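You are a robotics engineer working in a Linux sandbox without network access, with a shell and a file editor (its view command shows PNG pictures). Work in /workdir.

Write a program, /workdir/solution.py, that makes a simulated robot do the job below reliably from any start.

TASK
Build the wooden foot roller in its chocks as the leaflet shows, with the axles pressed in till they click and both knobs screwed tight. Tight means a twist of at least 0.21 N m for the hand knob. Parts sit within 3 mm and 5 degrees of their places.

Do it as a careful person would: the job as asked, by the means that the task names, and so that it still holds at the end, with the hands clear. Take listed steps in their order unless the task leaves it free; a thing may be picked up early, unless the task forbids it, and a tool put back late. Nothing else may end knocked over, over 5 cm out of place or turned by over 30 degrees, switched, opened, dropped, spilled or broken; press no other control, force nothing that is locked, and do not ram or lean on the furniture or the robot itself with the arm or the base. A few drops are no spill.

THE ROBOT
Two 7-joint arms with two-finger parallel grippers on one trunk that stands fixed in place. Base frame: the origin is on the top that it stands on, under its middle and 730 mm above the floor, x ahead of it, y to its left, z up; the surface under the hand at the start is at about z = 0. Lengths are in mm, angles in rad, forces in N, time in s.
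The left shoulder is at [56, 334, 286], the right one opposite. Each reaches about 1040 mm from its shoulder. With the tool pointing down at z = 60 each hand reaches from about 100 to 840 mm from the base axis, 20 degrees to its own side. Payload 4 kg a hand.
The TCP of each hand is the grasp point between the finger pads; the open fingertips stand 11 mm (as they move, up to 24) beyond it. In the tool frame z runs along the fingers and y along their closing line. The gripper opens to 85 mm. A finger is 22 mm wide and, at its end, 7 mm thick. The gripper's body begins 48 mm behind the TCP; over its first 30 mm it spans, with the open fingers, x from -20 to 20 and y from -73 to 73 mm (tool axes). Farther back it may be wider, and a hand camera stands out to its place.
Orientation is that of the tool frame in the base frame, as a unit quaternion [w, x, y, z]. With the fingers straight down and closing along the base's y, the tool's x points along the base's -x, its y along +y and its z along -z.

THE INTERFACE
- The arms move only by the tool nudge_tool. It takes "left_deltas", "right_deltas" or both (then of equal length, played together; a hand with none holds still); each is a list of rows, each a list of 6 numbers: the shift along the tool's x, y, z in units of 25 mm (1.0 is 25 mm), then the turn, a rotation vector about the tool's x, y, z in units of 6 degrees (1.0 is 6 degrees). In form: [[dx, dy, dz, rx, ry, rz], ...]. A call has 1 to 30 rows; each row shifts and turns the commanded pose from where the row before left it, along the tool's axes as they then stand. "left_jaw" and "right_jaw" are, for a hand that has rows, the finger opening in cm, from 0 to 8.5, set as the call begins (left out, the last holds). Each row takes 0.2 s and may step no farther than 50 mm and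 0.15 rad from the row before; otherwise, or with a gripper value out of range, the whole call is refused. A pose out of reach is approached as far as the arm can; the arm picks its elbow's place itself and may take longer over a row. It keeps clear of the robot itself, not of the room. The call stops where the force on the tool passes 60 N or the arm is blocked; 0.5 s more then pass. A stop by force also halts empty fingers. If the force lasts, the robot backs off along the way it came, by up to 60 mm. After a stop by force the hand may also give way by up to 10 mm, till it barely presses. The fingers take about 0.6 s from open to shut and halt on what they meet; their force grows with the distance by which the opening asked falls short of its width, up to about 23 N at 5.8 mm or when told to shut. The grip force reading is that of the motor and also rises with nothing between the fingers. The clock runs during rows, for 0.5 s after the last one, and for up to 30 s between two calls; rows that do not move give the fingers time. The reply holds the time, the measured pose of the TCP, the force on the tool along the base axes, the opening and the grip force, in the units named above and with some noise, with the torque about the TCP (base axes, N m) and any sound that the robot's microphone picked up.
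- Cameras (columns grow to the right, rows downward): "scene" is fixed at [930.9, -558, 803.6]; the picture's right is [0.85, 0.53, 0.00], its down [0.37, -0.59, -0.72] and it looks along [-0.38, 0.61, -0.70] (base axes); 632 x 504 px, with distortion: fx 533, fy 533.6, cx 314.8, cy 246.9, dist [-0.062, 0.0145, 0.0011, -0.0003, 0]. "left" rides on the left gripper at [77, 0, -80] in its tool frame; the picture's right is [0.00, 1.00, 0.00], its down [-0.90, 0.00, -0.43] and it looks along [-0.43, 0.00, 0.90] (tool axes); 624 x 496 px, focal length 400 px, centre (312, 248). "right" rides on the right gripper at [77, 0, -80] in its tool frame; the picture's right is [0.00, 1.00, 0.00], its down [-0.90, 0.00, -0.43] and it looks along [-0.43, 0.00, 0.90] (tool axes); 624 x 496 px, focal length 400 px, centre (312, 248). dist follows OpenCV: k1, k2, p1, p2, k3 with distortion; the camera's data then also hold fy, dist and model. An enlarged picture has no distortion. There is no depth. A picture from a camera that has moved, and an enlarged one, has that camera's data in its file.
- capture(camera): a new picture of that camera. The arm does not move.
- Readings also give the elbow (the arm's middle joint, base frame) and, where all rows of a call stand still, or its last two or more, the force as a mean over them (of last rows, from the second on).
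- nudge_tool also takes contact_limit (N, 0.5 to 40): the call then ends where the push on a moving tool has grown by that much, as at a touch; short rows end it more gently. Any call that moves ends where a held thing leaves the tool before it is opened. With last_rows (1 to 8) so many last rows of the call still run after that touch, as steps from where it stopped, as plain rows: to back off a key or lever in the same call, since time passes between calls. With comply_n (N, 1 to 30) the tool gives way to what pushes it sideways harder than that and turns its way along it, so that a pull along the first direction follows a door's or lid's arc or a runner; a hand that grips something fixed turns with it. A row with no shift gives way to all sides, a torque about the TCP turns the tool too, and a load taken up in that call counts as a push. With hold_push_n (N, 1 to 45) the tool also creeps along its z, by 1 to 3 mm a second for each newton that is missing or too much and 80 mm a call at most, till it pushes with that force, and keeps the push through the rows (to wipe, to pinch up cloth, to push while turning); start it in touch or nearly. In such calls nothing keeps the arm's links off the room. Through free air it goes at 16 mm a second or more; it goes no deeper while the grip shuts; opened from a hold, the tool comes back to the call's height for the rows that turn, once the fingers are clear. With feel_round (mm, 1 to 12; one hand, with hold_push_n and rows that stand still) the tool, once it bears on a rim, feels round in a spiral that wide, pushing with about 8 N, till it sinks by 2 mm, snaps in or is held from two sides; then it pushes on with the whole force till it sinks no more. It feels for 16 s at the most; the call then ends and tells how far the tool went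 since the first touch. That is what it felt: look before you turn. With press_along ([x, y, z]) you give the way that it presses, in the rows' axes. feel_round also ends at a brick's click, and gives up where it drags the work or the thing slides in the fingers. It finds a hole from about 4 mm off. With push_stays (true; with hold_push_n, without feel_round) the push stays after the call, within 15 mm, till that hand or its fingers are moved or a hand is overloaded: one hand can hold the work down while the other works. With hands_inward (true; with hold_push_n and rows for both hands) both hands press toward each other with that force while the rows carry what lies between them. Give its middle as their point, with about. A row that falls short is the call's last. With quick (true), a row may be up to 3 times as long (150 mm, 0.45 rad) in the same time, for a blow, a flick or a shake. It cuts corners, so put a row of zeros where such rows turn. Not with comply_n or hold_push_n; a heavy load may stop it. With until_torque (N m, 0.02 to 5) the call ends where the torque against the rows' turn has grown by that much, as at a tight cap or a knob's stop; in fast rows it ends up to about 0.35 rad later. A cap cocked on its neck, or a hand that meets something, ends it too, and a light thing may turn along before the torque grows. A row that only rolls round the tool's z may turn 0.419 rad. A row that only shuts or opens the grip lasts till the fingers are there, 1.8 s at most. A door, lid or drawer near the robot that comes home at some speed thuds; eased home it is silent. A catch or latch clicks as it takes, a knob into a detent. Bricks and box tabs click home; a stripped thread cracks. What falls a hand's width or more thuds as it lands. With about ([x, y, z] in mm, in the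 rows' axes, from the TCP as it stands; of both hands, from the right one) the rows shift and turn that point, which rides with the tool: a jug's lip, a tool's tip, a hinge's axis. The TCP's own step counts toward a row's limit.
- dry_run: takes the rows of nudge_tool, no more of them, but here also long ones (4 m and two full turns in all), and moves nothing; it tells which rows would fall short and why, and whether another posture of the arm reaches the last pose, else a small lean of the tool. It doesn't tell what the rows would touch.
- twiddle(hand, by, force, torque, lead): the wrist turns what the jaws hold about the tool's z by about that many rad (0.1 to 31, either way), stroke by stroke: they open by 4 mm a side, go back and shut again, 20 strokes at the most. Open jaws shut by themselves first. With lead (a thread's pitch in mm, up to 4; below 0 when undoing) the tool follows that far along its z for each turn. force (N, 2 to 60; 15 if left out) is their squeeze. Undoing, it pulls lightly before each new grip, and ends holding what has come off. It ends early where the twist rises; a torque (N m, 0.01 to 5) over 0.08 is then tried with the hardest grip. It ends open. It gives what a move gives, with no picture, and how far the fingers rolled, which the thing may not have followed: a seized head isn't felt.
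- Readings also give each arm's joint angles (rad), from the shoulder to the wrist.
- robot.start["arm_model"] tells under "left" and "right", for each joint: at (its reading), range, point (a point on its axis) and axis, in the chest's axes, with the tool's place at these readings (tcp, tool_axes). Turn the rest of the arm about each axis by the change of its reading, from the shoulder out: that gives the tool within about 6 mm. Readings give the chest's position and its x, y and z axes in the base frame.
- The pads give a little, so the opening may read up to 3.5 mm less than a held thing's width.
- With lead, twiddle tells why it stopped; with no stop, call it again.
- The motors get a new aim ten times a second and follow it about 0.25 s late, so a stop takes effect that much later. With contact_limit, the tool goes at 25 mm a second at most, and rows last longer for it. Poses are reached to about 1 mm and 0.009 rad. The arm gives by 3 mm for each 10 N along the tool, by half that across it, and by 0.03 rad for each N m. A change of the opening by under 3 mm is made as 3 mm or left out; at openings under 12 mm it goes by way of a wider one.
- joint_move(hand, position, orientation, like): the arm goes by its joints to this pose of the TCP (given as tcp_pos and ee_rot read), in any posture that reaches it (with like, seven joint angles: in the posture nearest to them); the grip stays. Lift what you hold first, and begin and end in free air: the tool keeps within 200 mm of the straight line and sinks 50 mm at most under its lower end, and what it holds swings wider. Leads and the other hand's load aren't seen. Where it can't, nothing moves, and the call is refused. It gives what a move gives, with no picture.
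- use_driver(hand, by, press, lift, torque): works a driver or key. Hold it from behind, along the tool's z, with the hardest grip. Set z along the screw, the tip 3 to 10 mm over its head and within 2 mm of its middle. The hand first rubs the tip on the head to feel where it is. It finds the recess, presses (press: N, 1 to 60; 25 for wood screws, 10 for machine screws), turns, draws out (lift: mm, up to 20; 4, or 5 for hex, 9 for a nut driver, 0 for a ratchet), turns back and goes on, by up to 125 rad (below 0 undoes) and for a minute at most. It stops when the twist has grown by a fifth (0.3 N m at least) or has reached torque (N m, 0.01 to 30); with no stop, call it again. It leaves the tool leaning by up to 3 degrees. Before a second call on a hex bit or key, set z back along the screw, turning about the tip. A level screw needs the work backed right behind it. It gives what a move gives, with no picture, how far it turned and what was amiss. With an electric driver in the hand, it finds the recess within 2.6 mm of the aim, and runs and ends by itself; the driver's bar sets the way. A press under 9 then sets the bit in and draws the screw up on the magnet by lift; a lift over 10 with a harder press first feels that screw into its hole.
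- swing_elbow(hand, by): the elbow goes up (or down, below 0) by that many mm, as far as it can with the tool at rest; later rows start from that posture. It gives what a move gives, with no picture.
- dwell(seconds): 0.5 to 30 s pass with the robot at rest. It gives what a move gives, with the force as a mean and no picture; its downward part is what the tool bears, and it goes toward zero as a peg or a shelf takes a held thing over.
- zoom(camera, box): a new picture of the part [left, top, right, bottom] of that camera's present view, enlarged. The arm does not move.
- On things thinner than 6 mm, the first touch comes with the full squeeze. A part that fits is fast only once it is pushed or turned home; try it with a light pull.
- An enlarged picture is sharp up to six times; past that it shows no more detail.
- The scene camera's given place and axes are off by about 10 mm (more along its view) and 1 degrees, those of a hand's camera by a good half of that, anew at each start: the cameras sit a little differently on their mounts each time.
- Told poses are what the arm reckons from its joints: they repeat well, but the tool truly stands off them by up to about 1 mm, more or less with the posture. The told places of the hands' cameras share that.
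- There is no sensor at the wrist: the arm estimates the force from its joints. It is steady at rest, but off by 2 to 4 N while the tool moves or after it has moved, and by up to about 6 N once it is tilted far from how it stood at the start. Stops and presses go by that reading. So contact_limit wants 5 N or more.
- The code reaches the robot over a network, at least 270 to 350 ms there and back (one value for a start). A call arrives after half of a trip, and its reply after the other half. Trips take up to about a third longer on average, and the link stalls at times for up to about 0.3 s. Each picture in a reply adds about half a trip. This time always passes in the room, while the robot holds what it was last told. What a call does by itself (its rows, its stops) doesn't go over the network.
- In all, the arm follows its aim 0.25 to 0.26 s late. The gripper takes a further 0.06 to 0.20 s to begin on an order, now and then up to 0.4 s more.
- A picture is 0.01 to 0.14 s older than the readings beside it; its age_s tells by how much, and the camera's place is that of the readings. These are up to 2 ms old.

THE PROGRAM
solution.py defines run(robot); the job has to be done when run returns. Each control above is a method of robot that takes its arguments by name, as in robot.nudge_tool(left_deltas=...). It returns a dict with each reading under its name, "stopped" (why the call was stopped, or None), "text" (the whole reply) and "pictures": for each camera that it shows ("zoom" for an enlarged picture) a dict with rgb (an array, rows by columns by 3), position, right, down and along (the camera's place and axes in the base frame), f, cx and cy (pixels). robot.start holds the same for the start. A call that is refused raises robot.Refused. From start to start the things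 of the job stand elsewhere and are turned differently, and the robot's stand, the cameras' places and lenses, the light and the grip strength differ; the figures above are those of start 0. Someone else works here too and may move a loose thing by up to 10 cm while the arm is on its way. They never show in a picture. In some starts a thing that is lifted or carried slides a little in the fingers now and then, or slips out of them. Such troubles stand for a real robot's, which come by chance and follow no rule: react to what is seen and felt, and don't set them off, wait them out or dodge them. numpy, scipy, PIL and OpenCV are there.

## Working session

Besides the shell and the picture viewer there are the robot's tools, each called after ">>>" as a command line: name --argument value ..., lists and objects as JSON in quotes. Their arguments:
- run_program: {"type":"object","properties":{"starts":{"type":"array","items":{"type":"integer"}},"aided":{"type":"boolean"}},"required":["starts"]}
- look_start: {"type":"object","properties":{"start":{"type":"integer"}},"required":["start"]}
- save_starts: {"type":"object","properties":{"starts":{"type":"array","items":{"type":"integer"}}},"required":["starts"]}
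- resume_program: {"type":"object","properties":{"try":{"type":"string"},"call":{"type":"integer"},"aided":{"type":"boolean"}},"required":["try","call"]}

Start 0 reads:
time: 0.0
left_tcp_pos: [390.3, 243.7, 361.1]
left_ee_rot: [0.0, 0.0, 1.0, -0.001]
left_ft_force: [0.0, 0.0, 0.0]
left_moment: [0.0, 0.0, 0.0]
left_finger_gap: 85.0
left_grasp_force: 0.1
left_joint angles: [-0.838, 0.393, -1.534, 1.587, 0.389, 1.543, 2.438]
left_elbow: [155.1, 453.0, 676.9]
right_tcp_pos: [452.2, -83.6, 301.6]
right_ee_rot: [0.0, 0.001, 1.0, 0.0]
right_ft_force: [0.0, 0.0, 0.0]
right_moment: [0.0, 0.0, 0.0]
right_finger_gap: 85.0
right_grasp_force: 0.0
right_joint angles: [0.312, 0.408, -0.377, 1.391, 0.15, 1.37, 2.45]
right_elbow: [219.2, -285.0, 673.1]
chest position: [-0.3, -0.1, 285.5]
chest axes: [[1.0, -0.0004, 0.0], [0.0004, 1.0, 0.0], [0.0, 0.0, 1.0]]
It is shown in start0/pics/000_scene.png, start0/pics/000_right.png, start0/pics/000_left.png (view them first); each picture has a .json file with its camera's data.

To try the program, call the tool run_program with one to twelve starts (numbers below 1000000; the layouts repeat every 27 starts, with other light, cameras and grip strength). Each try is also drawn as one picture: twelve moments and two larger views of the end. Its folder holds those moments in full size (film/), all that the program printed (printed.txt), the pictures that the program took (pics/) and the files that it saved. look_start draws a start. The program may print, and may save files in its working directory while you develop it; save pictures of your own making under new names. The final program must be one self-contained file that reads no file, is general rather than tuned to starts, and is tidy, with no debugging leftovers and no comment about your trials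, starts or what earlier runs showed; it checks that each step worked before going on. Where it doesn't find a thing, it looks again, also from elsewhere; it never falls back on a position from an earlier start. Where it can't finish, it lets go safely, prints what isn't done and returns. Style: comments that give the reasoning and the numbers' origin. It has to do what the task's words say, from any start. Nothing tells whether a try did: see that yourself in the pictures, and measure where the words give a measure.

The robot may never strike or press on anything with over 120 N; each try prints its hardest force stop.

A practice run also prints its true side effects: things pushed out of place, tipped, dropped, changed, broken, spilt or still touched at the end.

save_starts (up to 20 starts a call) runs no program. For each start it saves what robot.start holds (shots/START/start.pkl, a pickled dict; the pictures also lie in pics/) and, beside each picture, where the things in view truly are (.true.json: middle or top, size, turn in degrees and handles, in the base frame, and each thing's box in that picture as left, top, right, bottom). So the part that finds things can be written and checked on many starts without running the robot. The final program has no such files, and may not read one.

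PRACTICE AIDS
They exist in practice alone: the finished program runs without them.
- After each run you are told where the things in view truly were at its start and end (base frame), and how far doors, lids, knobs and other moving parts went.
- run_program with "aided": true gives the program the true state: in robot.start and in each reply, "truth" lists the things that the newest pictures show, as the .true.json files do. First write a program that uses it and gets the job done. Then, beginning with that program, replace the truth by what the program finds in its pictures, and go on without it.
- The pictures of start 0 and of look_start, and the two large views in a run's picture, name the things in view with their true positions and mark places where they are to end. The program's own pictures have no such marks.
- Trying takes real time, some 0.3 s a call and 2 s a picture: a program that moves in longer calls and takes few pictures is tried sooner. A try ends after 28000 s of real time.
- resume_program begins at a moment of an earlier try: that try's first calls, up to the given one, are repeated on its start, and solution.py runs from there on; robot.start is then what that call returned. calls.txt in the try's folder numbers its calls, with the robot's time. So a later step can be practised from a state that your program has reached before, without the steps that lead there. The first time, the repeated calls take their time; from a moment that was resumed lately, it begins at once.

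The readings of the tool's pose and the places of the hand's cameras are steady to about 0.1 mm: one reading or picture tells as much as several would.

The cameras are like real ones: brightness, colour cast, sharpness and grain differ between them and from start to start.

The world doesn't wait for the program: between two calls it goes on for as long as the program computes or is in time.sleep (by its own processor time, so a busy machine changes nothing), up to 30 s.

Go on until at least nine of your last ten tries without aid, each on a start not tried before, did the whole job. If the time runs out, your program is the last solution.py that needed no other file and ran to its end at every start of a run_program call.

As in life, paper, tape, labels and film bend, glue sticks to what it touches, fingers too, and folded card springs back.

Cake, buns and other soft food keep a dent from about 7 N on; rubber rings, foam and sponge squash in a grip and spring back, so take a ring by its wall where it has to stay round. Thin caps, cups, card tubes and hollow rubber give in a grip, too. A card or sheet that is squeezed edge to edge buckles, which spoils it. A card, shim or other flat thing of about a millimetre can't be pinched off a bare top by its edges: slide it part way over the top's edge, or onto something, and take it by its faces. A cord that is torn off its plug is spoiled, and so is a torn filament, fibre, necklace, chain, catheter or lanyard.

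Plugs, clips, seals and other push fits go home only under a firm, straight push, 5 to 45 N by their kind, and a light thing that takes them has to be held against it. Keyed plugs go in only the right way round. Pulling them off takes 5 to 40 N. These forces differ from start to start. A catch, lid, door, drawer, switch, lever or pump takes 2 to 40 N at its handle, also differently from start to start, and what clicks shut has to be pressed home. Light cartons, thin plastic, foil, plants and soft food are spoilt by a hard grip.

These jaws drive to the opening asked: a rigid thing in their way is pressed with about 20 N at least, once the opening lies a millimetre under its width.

```bash
cd /workdir; ls -laR . | head -50; cat start0/pics/*.json; nproc; python3 -c "import cv2, numpy, scipy; print(cv2.__version__, numpy.__version__, scipy.__version__)"
```

```text
.:
total 16
drwxr-xr-x  4 agent agent 4096 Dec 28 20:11 .
drwxr-xr-x 22 root  root  4096 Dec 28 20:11 ..
drwxr-xr-x  2 agent agent 4096 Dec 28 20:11 pics
drwxr-xr-x  3 agent agent 4096 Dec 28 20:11 start0

./pics:
total 8
drwxr-xr-x 2 agent agent 4096 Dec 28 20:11 .
drwxr-xr-x 4 agent agent 4096 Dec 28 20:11 ..

./start0:
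total 12
drwxr-xr-x 3 agent agent 4096 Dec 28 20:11 .
drwxr-xr-x 4 agent agent 4096 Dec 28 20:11 ..
drwxr-xr-x 2 agent agent 4096 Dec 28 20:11 pics

./start0/pics:
total 1312
drwxr-xr-x 2 agent agent   4096 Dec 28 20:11 .
drwxr-xr-x 3 agent agent   4096 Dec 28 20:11 ..
-rw-r--r-- 1 agent agent    194 Jan  1  1970 000_left.json
-rw-r--r-- 1 agent agent 425787 Jan  1  1970 000_left.png
-rw-r--r-- 1 agent agent    193 Jan  1  1970 000_right.json
-rw-r--r-- 1 agent agent 404023 Jan  1  1970 000_right.png
-rw-r--r-- 1 agent agent    269 Jan  1  1970 000_scene.json
-rw-r--r-- 1 agent agent 488957 Jan  1  1970 000_scene.png
{"position": [312.7, 243.8, 440.6], "right": [0.0017, 1.0, -0.0016], "down": [0.9035, -0.0008, 0.4285], "along": [0.4285, -0.0022, -0.9035], "f": 399.6, "cx": 312.0, "cy": 248.0, "age_s": 0.096}{"position": [375.3, -83.3, 380.8], "right": [0.0023, 1.0, -0.0003], "down": [0.9034, -0.002, 0.4287], "along": [0.4287, -0.0012, -0.9034], "f": 399.6, "cx": 312.0, "cy": 248.0, "age_s": 0.107}{"position": [930.9, -558.0, 803.6], "right": [0.8489, 0.5286, 0.0], "down": [0.368, -0.591, -0.7178], "along": [-0.3794, 0.6093, -0.6962], "f": 533.0, "cx": 314.8, "cy": 246.9, "fy": 533.6, "dist": [-0.062, 0.0145, 0.0011, -0.0003, 0], "model": "radial", "age_s": 0.1}2
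4.12.0 2.3.5 1.16.1
```

View /workdir/start0/pics/000_scene.png

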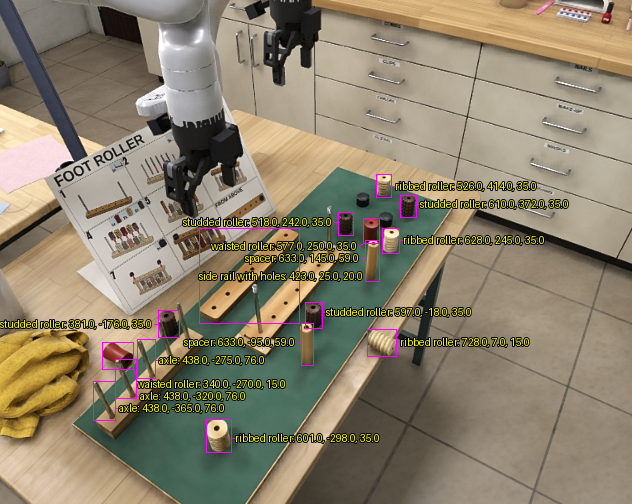

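View /workdir/start0/pics/000_right.png

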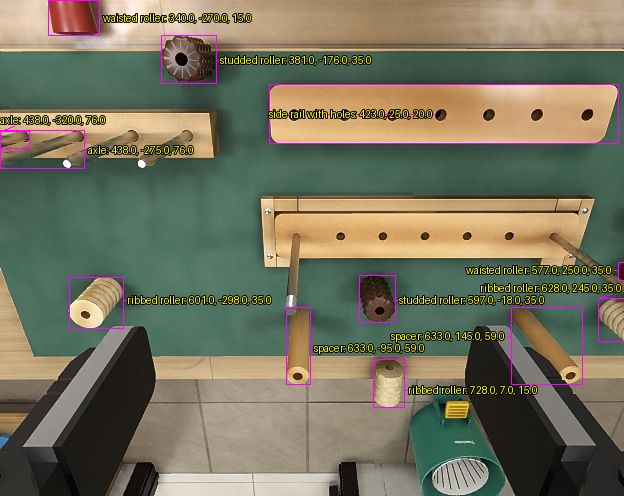

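View /workdir/start0/pics/000_left.png

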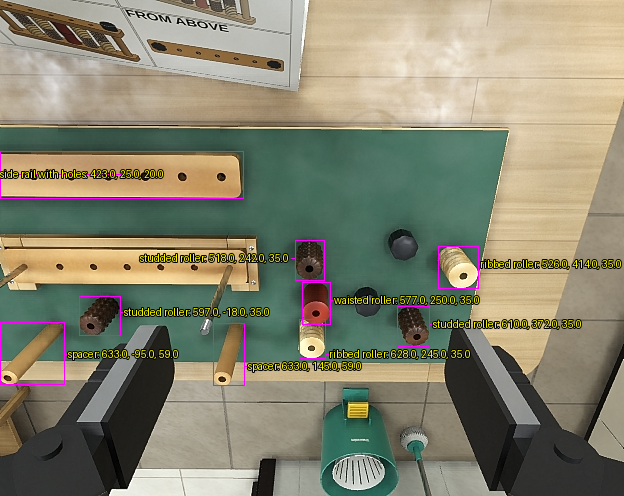

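>>> save_starts --starts '[0,1,2,3,4,5,6,7,8,9,10,11,12,13,14,15,16,17,18,19]'

```text
shots/0: start.pkl, pics/000_scene.true.json, pics/000_right.true.json, pics/000_left.true.json
shots/1: start.pkl, pics/000_scene.true.json, pics/000_right.true.json, pics/000_left.true.json
shots/2: start.pkl, pics/000_scene.true.json, pics/000_right.true.json, pics/000_left.true.json
shots/3: start.pkl, pics/000_scene.true.json, pics/000_right.true.json, pics/000_left.true.json
shots/4: start.pkl, pics/000_scene.true.json, pics/000_right.true.json, pics/000_left.true.json
shots/5: start.pkl, pics/000_scene.true.json, pics/000_right.true.json, pics/000_left.true.json
shots/6: start.pkl, pics/000_scene.true.json, pics/000_right.true.json, pics/000_left.true.json
shots/7: start.pkl, pics/000_scene.true.json, pics/000_right.true.json, pics/000_left.true.json
shots/8: start.pkl, pics/000_scene.true.json, pics/000_right.true.json, pics/000_left.true.json
shots/9: start.pkl, pics/000_scene.true.json, pics/000_right.true.json, pics/000_left.true.json
shots/10: start.pkl, pics/000_scene.true.json, pics/000_right.true.json, pics/000_left.true.json
shots/11: start.pkl, pics/000_scene.true.json, pics/000_right.true.json, pics/000_left.true.json
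shots/12: start.pkl, pics/000_scene.true.json, pics/000_right.true.json, pics/000_left.true.json
shots/13: start.pkl, pics/000_scene.true.json, pics/000_right.true.json, pics/000_left.true.json
shots/14: start.pkl, pics/000_scene.true.json, pics/000_right.true.json, pics/000_left.true.json
shots/15: start.pkl, pics/000_scene.true.json, pics/000_right.true.json, pics/000_left.true.json
shots/16: start.pkl, pics/000_scene.true.json, pics/000_right.true.json, pics/000_left.true.json
shots/17: start.pkl, pics/000_scene.true.json, pics/000_right.true.json, pics/000_left.true.json
shots/18: start.pkl, pics/000_scene.true.json, pics/000_right.true.json, pics/000_left.true.json
shots/19: start.pkl, pics/000_scene.true.json, pics/000_right.true.json, pics/000_left.true.json
```

>>> save_starts --starts '[20,21,22,23,24,25,26,27,28,29,30,31,32,33,34,35,36,37,38,39]'

```text
shots/20: start.pkl, pics/000_scene.true.json, pics/000_right.true.json, pics/000_left.true.json
shots/21: start.pkl, pics/000_scene.true.json, pics/000_right.true.json, pics/000_left.true.json
shots/22: start.pkl, pics/000_scene.true.json, pics/000_right.true.json, pics/000_left.true.json
shots/23: start.pkl, pics/000_scene.true.json, pics/000_right.true.json, pics/000_left.true.json
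shots/24: start.pkl, pics/000_scene.true.json, pics/000_right.true.json, pics/000_left.true.json
shots/25: start.pkl, pics/000_scene.true.json, pics/000_right.true.json, pics/000_left.true.json
shots/26: start.pkl, pics/000_scene.true.json, pics/000_right.true.json, pics/000_left.true.json
shots/27: start.pkl, pics/000_scene.true.json, pics/000_right.true.json, pics/000_left.true.json
shots/28: start.pkl, pics/000_scene.true.json, pics/000_right.true.json, pics/000_left.true.json
shots/29: start.pkl, pics/000_scene.true.json, pics/000_right.true.json, pics/000_left.true.json
shots/30: start.pkl, pics/000_scene.true.json, pics/000_right.true.json, pics/000_left.true.json
shots/31: start.pkl, pics/000_scene.true.json, pics/000_right.true.json, pics/000_left.true.json
shots/32: start.pkl, pics/000_scene.true.json, pics/000_right.true.json, pics/000_left.true.json
shots/33: start.pkl, pics/000_scene.true.json, pics/000_right.true.json, pics/000_left.true.json
shots/34: start.pkl, pics/000_scene.true.json, pics/000_right.true.json, pics/000_left.true.json
shots/35: start.pkl, pics/000_scene.true.json, pics/000_right.true.json, pics/000_left.true.json
shots/36: start.pkl, pics/000_scene.true.json, pics/000_right.true.json, pics/000_left.true.json
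shots/37: start.pkl, pics/000_scene.true.json, pics/000_right.true.json, pics/000_left.true.json
shots/38: start.pkl, pics/000_scene.true.json, pics/000_right.true.json, pics/000_left.true.json
shots/39: start.pkl, pics/000_scene.true.json, pics/000_right.true.json, pics/000_left.true.json
```

```bash
cd /workdir; ls shots/0 shots/0/pics; cat shots/0/pics/000_scene.true.json; echo; cat shots/0/pics/000_left.true.json; python3 -c "
import pickle
d=pickle.load(open('shots/0/start.pkl','rb'))
for k,v in d.items():
    if k=='pictures':
        for c,p in v.items(): print(c,{a:(b if a!='rgb' else b.shape) for a,b in p.items()})
    else: print(k,v)
"
```

```text
shots/0:
pics
start.pkl

shots/0/pics:
000_left.json
000_left.png
000_left.true.json
000_right.json
000_right.png
000_right.true.json
000_scene.json
000_scene.png
000_scene.true.json
{"time_s": 0.0, "things": [{"name": "ribbed roller", "centre": [728.0, 7.0, 15.0], "size": [32.0, 30.0, 46.0], "yaw": 90.0, "tilt": 90, "foot_top_z": [0.0, 30.0], "box": [367, 329, 396, 356]}, {"name": "studded roller", "centre": [518.0, 242.0, 35.0], "size": [32.0, 30.0, 46.0], "yaw": 92.0, "tilt": 0, "foot_top_z": [12.0, 58.0], "box": [338, 212, 353, 235]}, {"name": "waisted roller", "centre": [577.0, 250.0, 35.0], "size": [32.0, 30.0, 46.0], "yaw": -141.0, "tilt": 0, "foot_top_z": [12.0, 58.0], "box": [363, 218, 379, 243]}, {"name": "studded roller", "centre": [381.0, -176.0, 35.0], "size": [32.0, 30.0, 46.0], "yaw": 10.0, "tilt": 0, "foot_top_z": [12.0, 58.0], "box": [158, 310, 179, 337]}, {"name": "ribbed roller", "centre": [526.0, 414.0, 35.0], "size": [32.0, 30.0, 46.0], "yaw": -9.0, "tilt": 0, "foot_top_z": [12.0, 58.0], "box": [376, 174, 391, 197]}, {"name": "studded roller", "centre": [597.0, -18.0, 35.0], "size": [32.0, 30.0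, 46.0], "yaw": -131.0, "tilt": 0, "foot_top_z": [12.0, 58.0], "box": [305, 302, 322, 328]}, {"name": "ribbed roller", "centre": [601.0, -298.0, 35.0], "size": [32.0, 30.0, 46.0], "yaw": -178.0, "tilt": 0, "foot_top_z": [12.0, 58.0], "box": [206, 419, 231, 452]}, {"name": "waisted roller", "centre": [340.0, -270.0, 15.0], "size": [32.0, 30.0, 46.0], "yaw": 90.0, "tilt": 90, "foot_top_z": [-5.0, 35.0], "box": [102, 342, 133, 369]}, {"name": "ribbed roller", "centre": [628.0, 245.0, 35.0], "size": [32.0, 30.0, 46.0], "yaw": 90.0, "tilt": 0, "foot_top_z": [12.0, 58.0], "box": [382, 228, 399, 253]}, {"name": "studded roller", "centre": [610.0, 372.0, 35.0], "size": [32.0, 30.0, 46.0], "yaw": 137.0, "tilt": 0, "foot_top_z": [12.0, 58.0], "box": [400, 195, 416, 217]}, {"name": "spacer", "centre": [633.0, -95.0, 59.0], "size": [20.0, 20.0, 94.0], "yaw": 90.0, "tilt": 0, "foot_top_z": [12.0, 106.0], "box": [301, 323, 313, 365]}, {"name": "spacer", "centre": [633.0, 145.0, 59.0], "size": [20.0, 20.0, 94.0], "yaw": 90.0, "tilt": 0, "foot_top_z": [12.0, 106.0], "box": [365, 240, 379, 281]}, {"name": "side rail with holes", "centre": [423.0, 25.0, 20.0], "size": [284.0, 46.0, 16.0], "yaw": 90.0, "tilt": 0, "foot_top_z": [12.0, 28.0], "box": [199, 228, 299, 323]}, {"name": "axle", "centre": [438.0, -365.0, 76.0], "size": [8.0, 8.0, 120.0], "yaw": 90.0, "tilt": 0, "foot_top_z": [16.0, 136.0], "box": [93, 381, 115, 420]}, {"name": "axle", "centre": [438.0, -320.0, 76.0], "size": [8.0, 8.0, 120.0], "yaw": 90.0, "tilt": 0, "foot_top_z": [16.0, 136.0], "box": [115, 359, 136, 398]}, {"name": "axle", "centre": [438.0, -275.0, 76.0], "size": [8.0, 8.0, 120.0], "yaw": 90.0, "tilt": 0, "foot_top_z": [16.0, 136.0], "box": [137, 339, 155, 378]}]}
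{"time_s": 0.0, "things": [{"name": "ribbed roller", "centre": [728.0, 7.0, 15.0], "size": [32.0, 30.0, 46.0], "yaw": 90.0, "tilt": 90, "foot_top_z": [0.0, 30.0]}, {"name": "studded roller", "centre": [518.0, 242.0, 35.0], "size": [32.0, 30.0, 46.0], "yaw": 92.0, "tilt": 0, "foot_top_z": [12.0, 58.0], "box": [295, 240, 324, 280]}, {"name": "waisted roller", "centre": [577.0, 250.0, 35.0], "size": [32.0, 30.0, 46.0], "yaw": -141.0, "tilt": 0, "foot_top_z": [12.0, 58.0], "box": [302, 282, 330, 324]}, {"name": "studded roller", "centre": [381.0, -176.0, 35.0], "size": [32.0, 30.0, 46.0], "yaw": 10.0, "tilt": 0, "foot_top_z": [12.0, 58.0]}, {"name": "ribbed roller", "centre": [526.0, 414.0, 35.0], "size": [32.0, 30.0, 46.0], "yaw": -9.0, "tilt": 0, "foot_top_z": [12.0, 58.0], "box": [438, 246, 478, 288]}, {"name": "studded roller", "centre": [597.0, -18.0, 35.0], "size": [32.0, 30.0, 46.0], "yaw": -131.0, "tilt": 0, "foot_top_z": [12.0, 58.0], "box": [79, 296, 120, 335]}, {"name": "ribbed roller", "centre": [601.0, -298.0, 35.0], "size": [32.0, 30.0, 46.0], "yaw": -178.0, "tilt": 0, "foot_top_z": [12.0, 58.0]}, {"name": "waisted roller", "centre": [340.0, -270.0, 15.0], "size": [32.0, 30.0, 46.0], "yaw": 90.0, "tilt": 90, "foot_top_z": [-5.0, 35.0]}, {"name": "ribbed roller", "centre": [628.0, 245.0, 35.0], "size": [32.0, 30.0, 46.0], "yaw": 90.0, "tilt": 0, "foot_top_z": [12.0, 58.0], "box": [299, 319, 325, 358]}, {"name": "studded roller", "centre": [610.0, 372.0, 35.0], "size": [32.0, 30.0, 46.0], "yaw": 137.0, "tilt": 0, "foot_top_z": [12.0, 58.0], "box": [397, 306, 429, 346]}, {"name": "spacer", "centre": [633.0, -95.0, 59.0], "size": [20.0, 20.0, 94.0], "yaw": 90.0, "tilt": 0, "foot_top_z": [12.0, 106.0], "box": [0, 322, 64, 384]}, {"name": "spacer", "centre": [633.0,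 145.0, 59.0], "size": [20.0, 20.0, 94.0], "yaw": 90.0, "tilt": 0, "foot_top_z": [12.0, 106.0], "box": [213, 323, 244, 385]}, {"name": "side rail with holes", "centre": [423.0, 25.0, 20.0], "size": [284.0, 46.0, 16.0], "yaw": 90.0, "tilt": 0, "foot_top_z": [12.0, 28.0], "box": [0, 151, 243, 198]}, {"name": "axle", "centre": [438.0, -365.0, 76.0], "size": [8.0, 8.0, 120.0], "yaw": 90.0, "tilt": 0, "foot_top_z": [16.0, 136.0]}, {"name": "axle", "centre": [438.0, -320.0, 76.0], "size": [8.0, 8.0, 120.0], "yaw": 90.0, "tilt": 0, "foot_top_z": [16.0, 136.0]}, {"name": "axle", "centre": [438.0, -275.0, 76.0], "size": [8.0, 8.0, 120.0], "yaw": 90.0, "tilt": 0, "foot_top_z": [16.0, 136.0]}]}stopped None
text time: 0.0
left_tcp_pos: [390.3, 243.7, 361.1]
left_ee_rot: [0.0, 0.0, 1.0, -0.001]
left_ft_force: [0.0, 0.0, 0.0]
left_moment: [0.0, 0.0, 0.0]
left_finger_gap: 85.0
left_grasp_force: 0.1
left_joint angles: [-0.838, 0.393, -1.534, 1.587, 0.389, 1.543, 2.438]
left_elbow: [155.1, 453.0, 676.9]
right_tcp_pos: [452.2, -83.6, 301.6]
right_ee_rot: [0.0, 0.001, 1.0, 0.0]
right_ft_force: [0.0, 0.0, 0.0]
right_moment: [0.0, 0.0, 0.0]
right_finger_gap: 85.0
right_grasp_force: 0.0
right_joint angles: [0.312, 0.408, -0.377, 1.391, 0.15, 1.37, 2.45]
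right_elbow: [219.2, -285.0, 673.1]
chest position: [-0.3, -0.1, 285.5]
chest axes: [[1.0, -0.0004, 0.0], [0.0004, 1.0, 0.0], [0.0, 0.0, 1.0]]
time 0.0
left_tcp_pos [390.3, 243.7, 361.1]
left_ee_rot [0.0, 0.0, 1.0, -0.001]
left_ft_force [0.0, 0.0, 0.0]
left_moment [0.0, 0.0, 0.0]
left_finger_gap 85.0
left_grasp_force 0.1
left_joint angles [-0.838, 0.393, -1.534, 1.587, 0.389, 1.543, 2.438]
left_elbow [155.1, 453.0, 676.9]
right_tcp_pos [452.2, -83.6, 301.6]
right_ee_rot [0.0, 0.001, 1.0, 0.0]
right_ft_force [0.0, 0.0, 0.0]
right_moment [0.0, 0.0, 0.0]
right_finger_gap 85.0
right_grasp_force 0.0
right_joint angles [0.312, 0.408, -0.377, 1.391, 0.15, 1.37, 2.45]
right_elbow [219.2, -285.0, 673.1]
chest position [-0.3, -0.1, 285.5]
chest axes [[1.0, -0.0004, 0.0], [0.0004, 1.0, 0.0], [0.0, 0.0, 1.0]]
scene {'position': array([ 930.9, -558. ,  803.6]), 'right': array([0.8489, 0.5286, 0.    ]), 'down': array([ 0.368 , -0.591 , -0.7178]), 'along': array([-0.3794,  0.6093, -0.6962]), 'f': 533.0, 'cx': 314.8, 'cy': 246.9, 'fy': 533.6, 'dist': array([-0.062 ,  0.0145,  0.0011, -0.0003,  0.    ]), 'model': 'radial', 'age_s': 0.1, 'rgb': (504, 632, 3)}
right {'position': array([375.3, -83.3, 380.8]), 'right': array([ 2.3e-03,  1.0e+00, -3.0e-04]), 'down': array([ 0.9034, -0.002 ,  0.4287]), 'along': array([ 0.4287, -0.0012, -0.9034]), 'f': 399.6, 'cx': 312.0, 'cy': 248.0, 'age_s': 0.107, 'rgb': (496, 624, 3)}
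left {'position': array([312.7, 243.8, 440.6]), 'right': array([ 0.0017,  1.    , -0.0016]), 'down': array([ 9.035e-01, -8.000e-04,  4.285e-01]), 'along': array([ 0.4285, -0.0022, -0.9035]), 'f': 399.6, 'cx': 312.0, 'cy': 248.0, 'age_s': 0.096, 'rgb': (496, 624, 3)}
arm_model {'left': {'at': [-0.83863, 0.39183, -1.53414, 1.58633, 0.39008, 1.542, 2.43735], 'range': [[-3.05433, 3.05433], [-2.19911, 2.19911], [-3.05433, 3.05433], [0.03491, 2.53073], [-3.05433, 3.05433], [-2.04204, 2.04204], [-3.05433, 3.05433]], 'point': [[60.0, 330.0, -128.3], [56.0, 333.6, 0.0], [105.0, 397.6, 194.5], [154.9, 452.8, 391.3], [309.9, 313.4, 387.9], [390.5, 244.7, 384.9], [390.3, 244.3, 217.4]], 'axis': [[0.0, 0.0, -1.0], [-0.7437, 0.6685, 0.0], [0.2553, 0.284, 0.9242], [0.5902, 0.7114, -0.3816], [0.7618, -0.6472, -0.0284], [0.6474, 0.7621, -0.0017], [-0.0008, -0.0015, -1.0]], 'slides': [False, False, False, False, False, False, False], 'tcp': [390.1, 244.1, 75.4], 'tool_axes': [[-1.0, 0.0, 0.0008], [0.0, 1.0, -0.0015], [-0.0008, -0.0015, -1.0]]}, 'right': {'at': [0.31241, 0.40911, -0.37664, 1.3905, 0.14975, 1.37043, 2.45044], 'range': [[-3.05433, 3.05433], [-2.19911, 2.19911], [-3.05433, 3.05433], [0.03491, 2.53073], [-3.05433, 3.05433], [-2.04204, 2.04204], [-3.05433, 3.05433]], 'point': [[60.0, -330.0, -128.3], [61.7, -335.1, 0.0], [143.3, -315.5, 193.1], [219.0, -284.8, 387.0], [372.6, -149.7, 346.4], [452.5, -83.4, 325.3], [452.3, -83.3, 157.8]], 'axis': [[0.0, 0.0, 1.0], [-0.3073, 0.9516, 0.0], [-0.3786, -0.1223, -0.9175], [-0.6069, 0.7812, 0.1463], [-0.7554, -0.6242, 0.1993], [-0.637, 0.7709, 0.0002], [0.0003, 0.0, 1.0]], 'slides': [False, False, False, False, False, False, False], 'tcp': [452.3, -83.3, 15.8], 'tool_axes': [[-1.0, 0.0006, 0.0003], [0.0006, 1.0, 0.0], [-0.0003, 0.0, -1.0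]]}}
```

```bash
cd /workdir; mkdir -p tmp; cat > tools_m.py <<'E'
import cv2,numpy as np,sys
def mont(files,out,cols=3,scale=1.0):
    ims=[cv2.imread(f) for f in files]
    h=max(i.shape[0] for i in ims); w=max(i.shape[1] for i in ims)
    rows=(len(ims)+cols-1)//cols
    M=np.zeros((rows*h,cols*w,3),np.uint8)
    for k,i in enumerate(ims):
        i=i.copy()
        cv2.putText(i,files[k][-28:],(3,14),0,0.5,(0,255,255),1)
        M[k//cols*h:k//cols*h+i.shape[0],k%cols*w:k%cols*w+i.shape[1]]=i
    if scale!=1: M=cv2.resize(M,None,fx=scale,fy=scale,interpolation=cv2.INTER_AREA if scale<1 else cv2.INTER_CUBIC)
    cv2.imwrite(out,M)
if __name__=='__main__':
    mont(sys.argv[4:],sys.argv[1],int(sys.argv[2]),float(sys.argv[3]))
E
python3 tools_m.py tmp/a.png 3 1 shots/{0,1,2,3,4,5,6,7,8}/pics/000_scene.png
python3 tools_m.py tmp/b.png 3 1 shots/{9,10,11,12,13,14,15,16,17}/pics/000_scene.png
python3 tools_m.py tmp/c.png 3 1 shots/{18,19,20,21,22,23,24,25,26}/pics/000_scene.png
```

```text
(no output)
```

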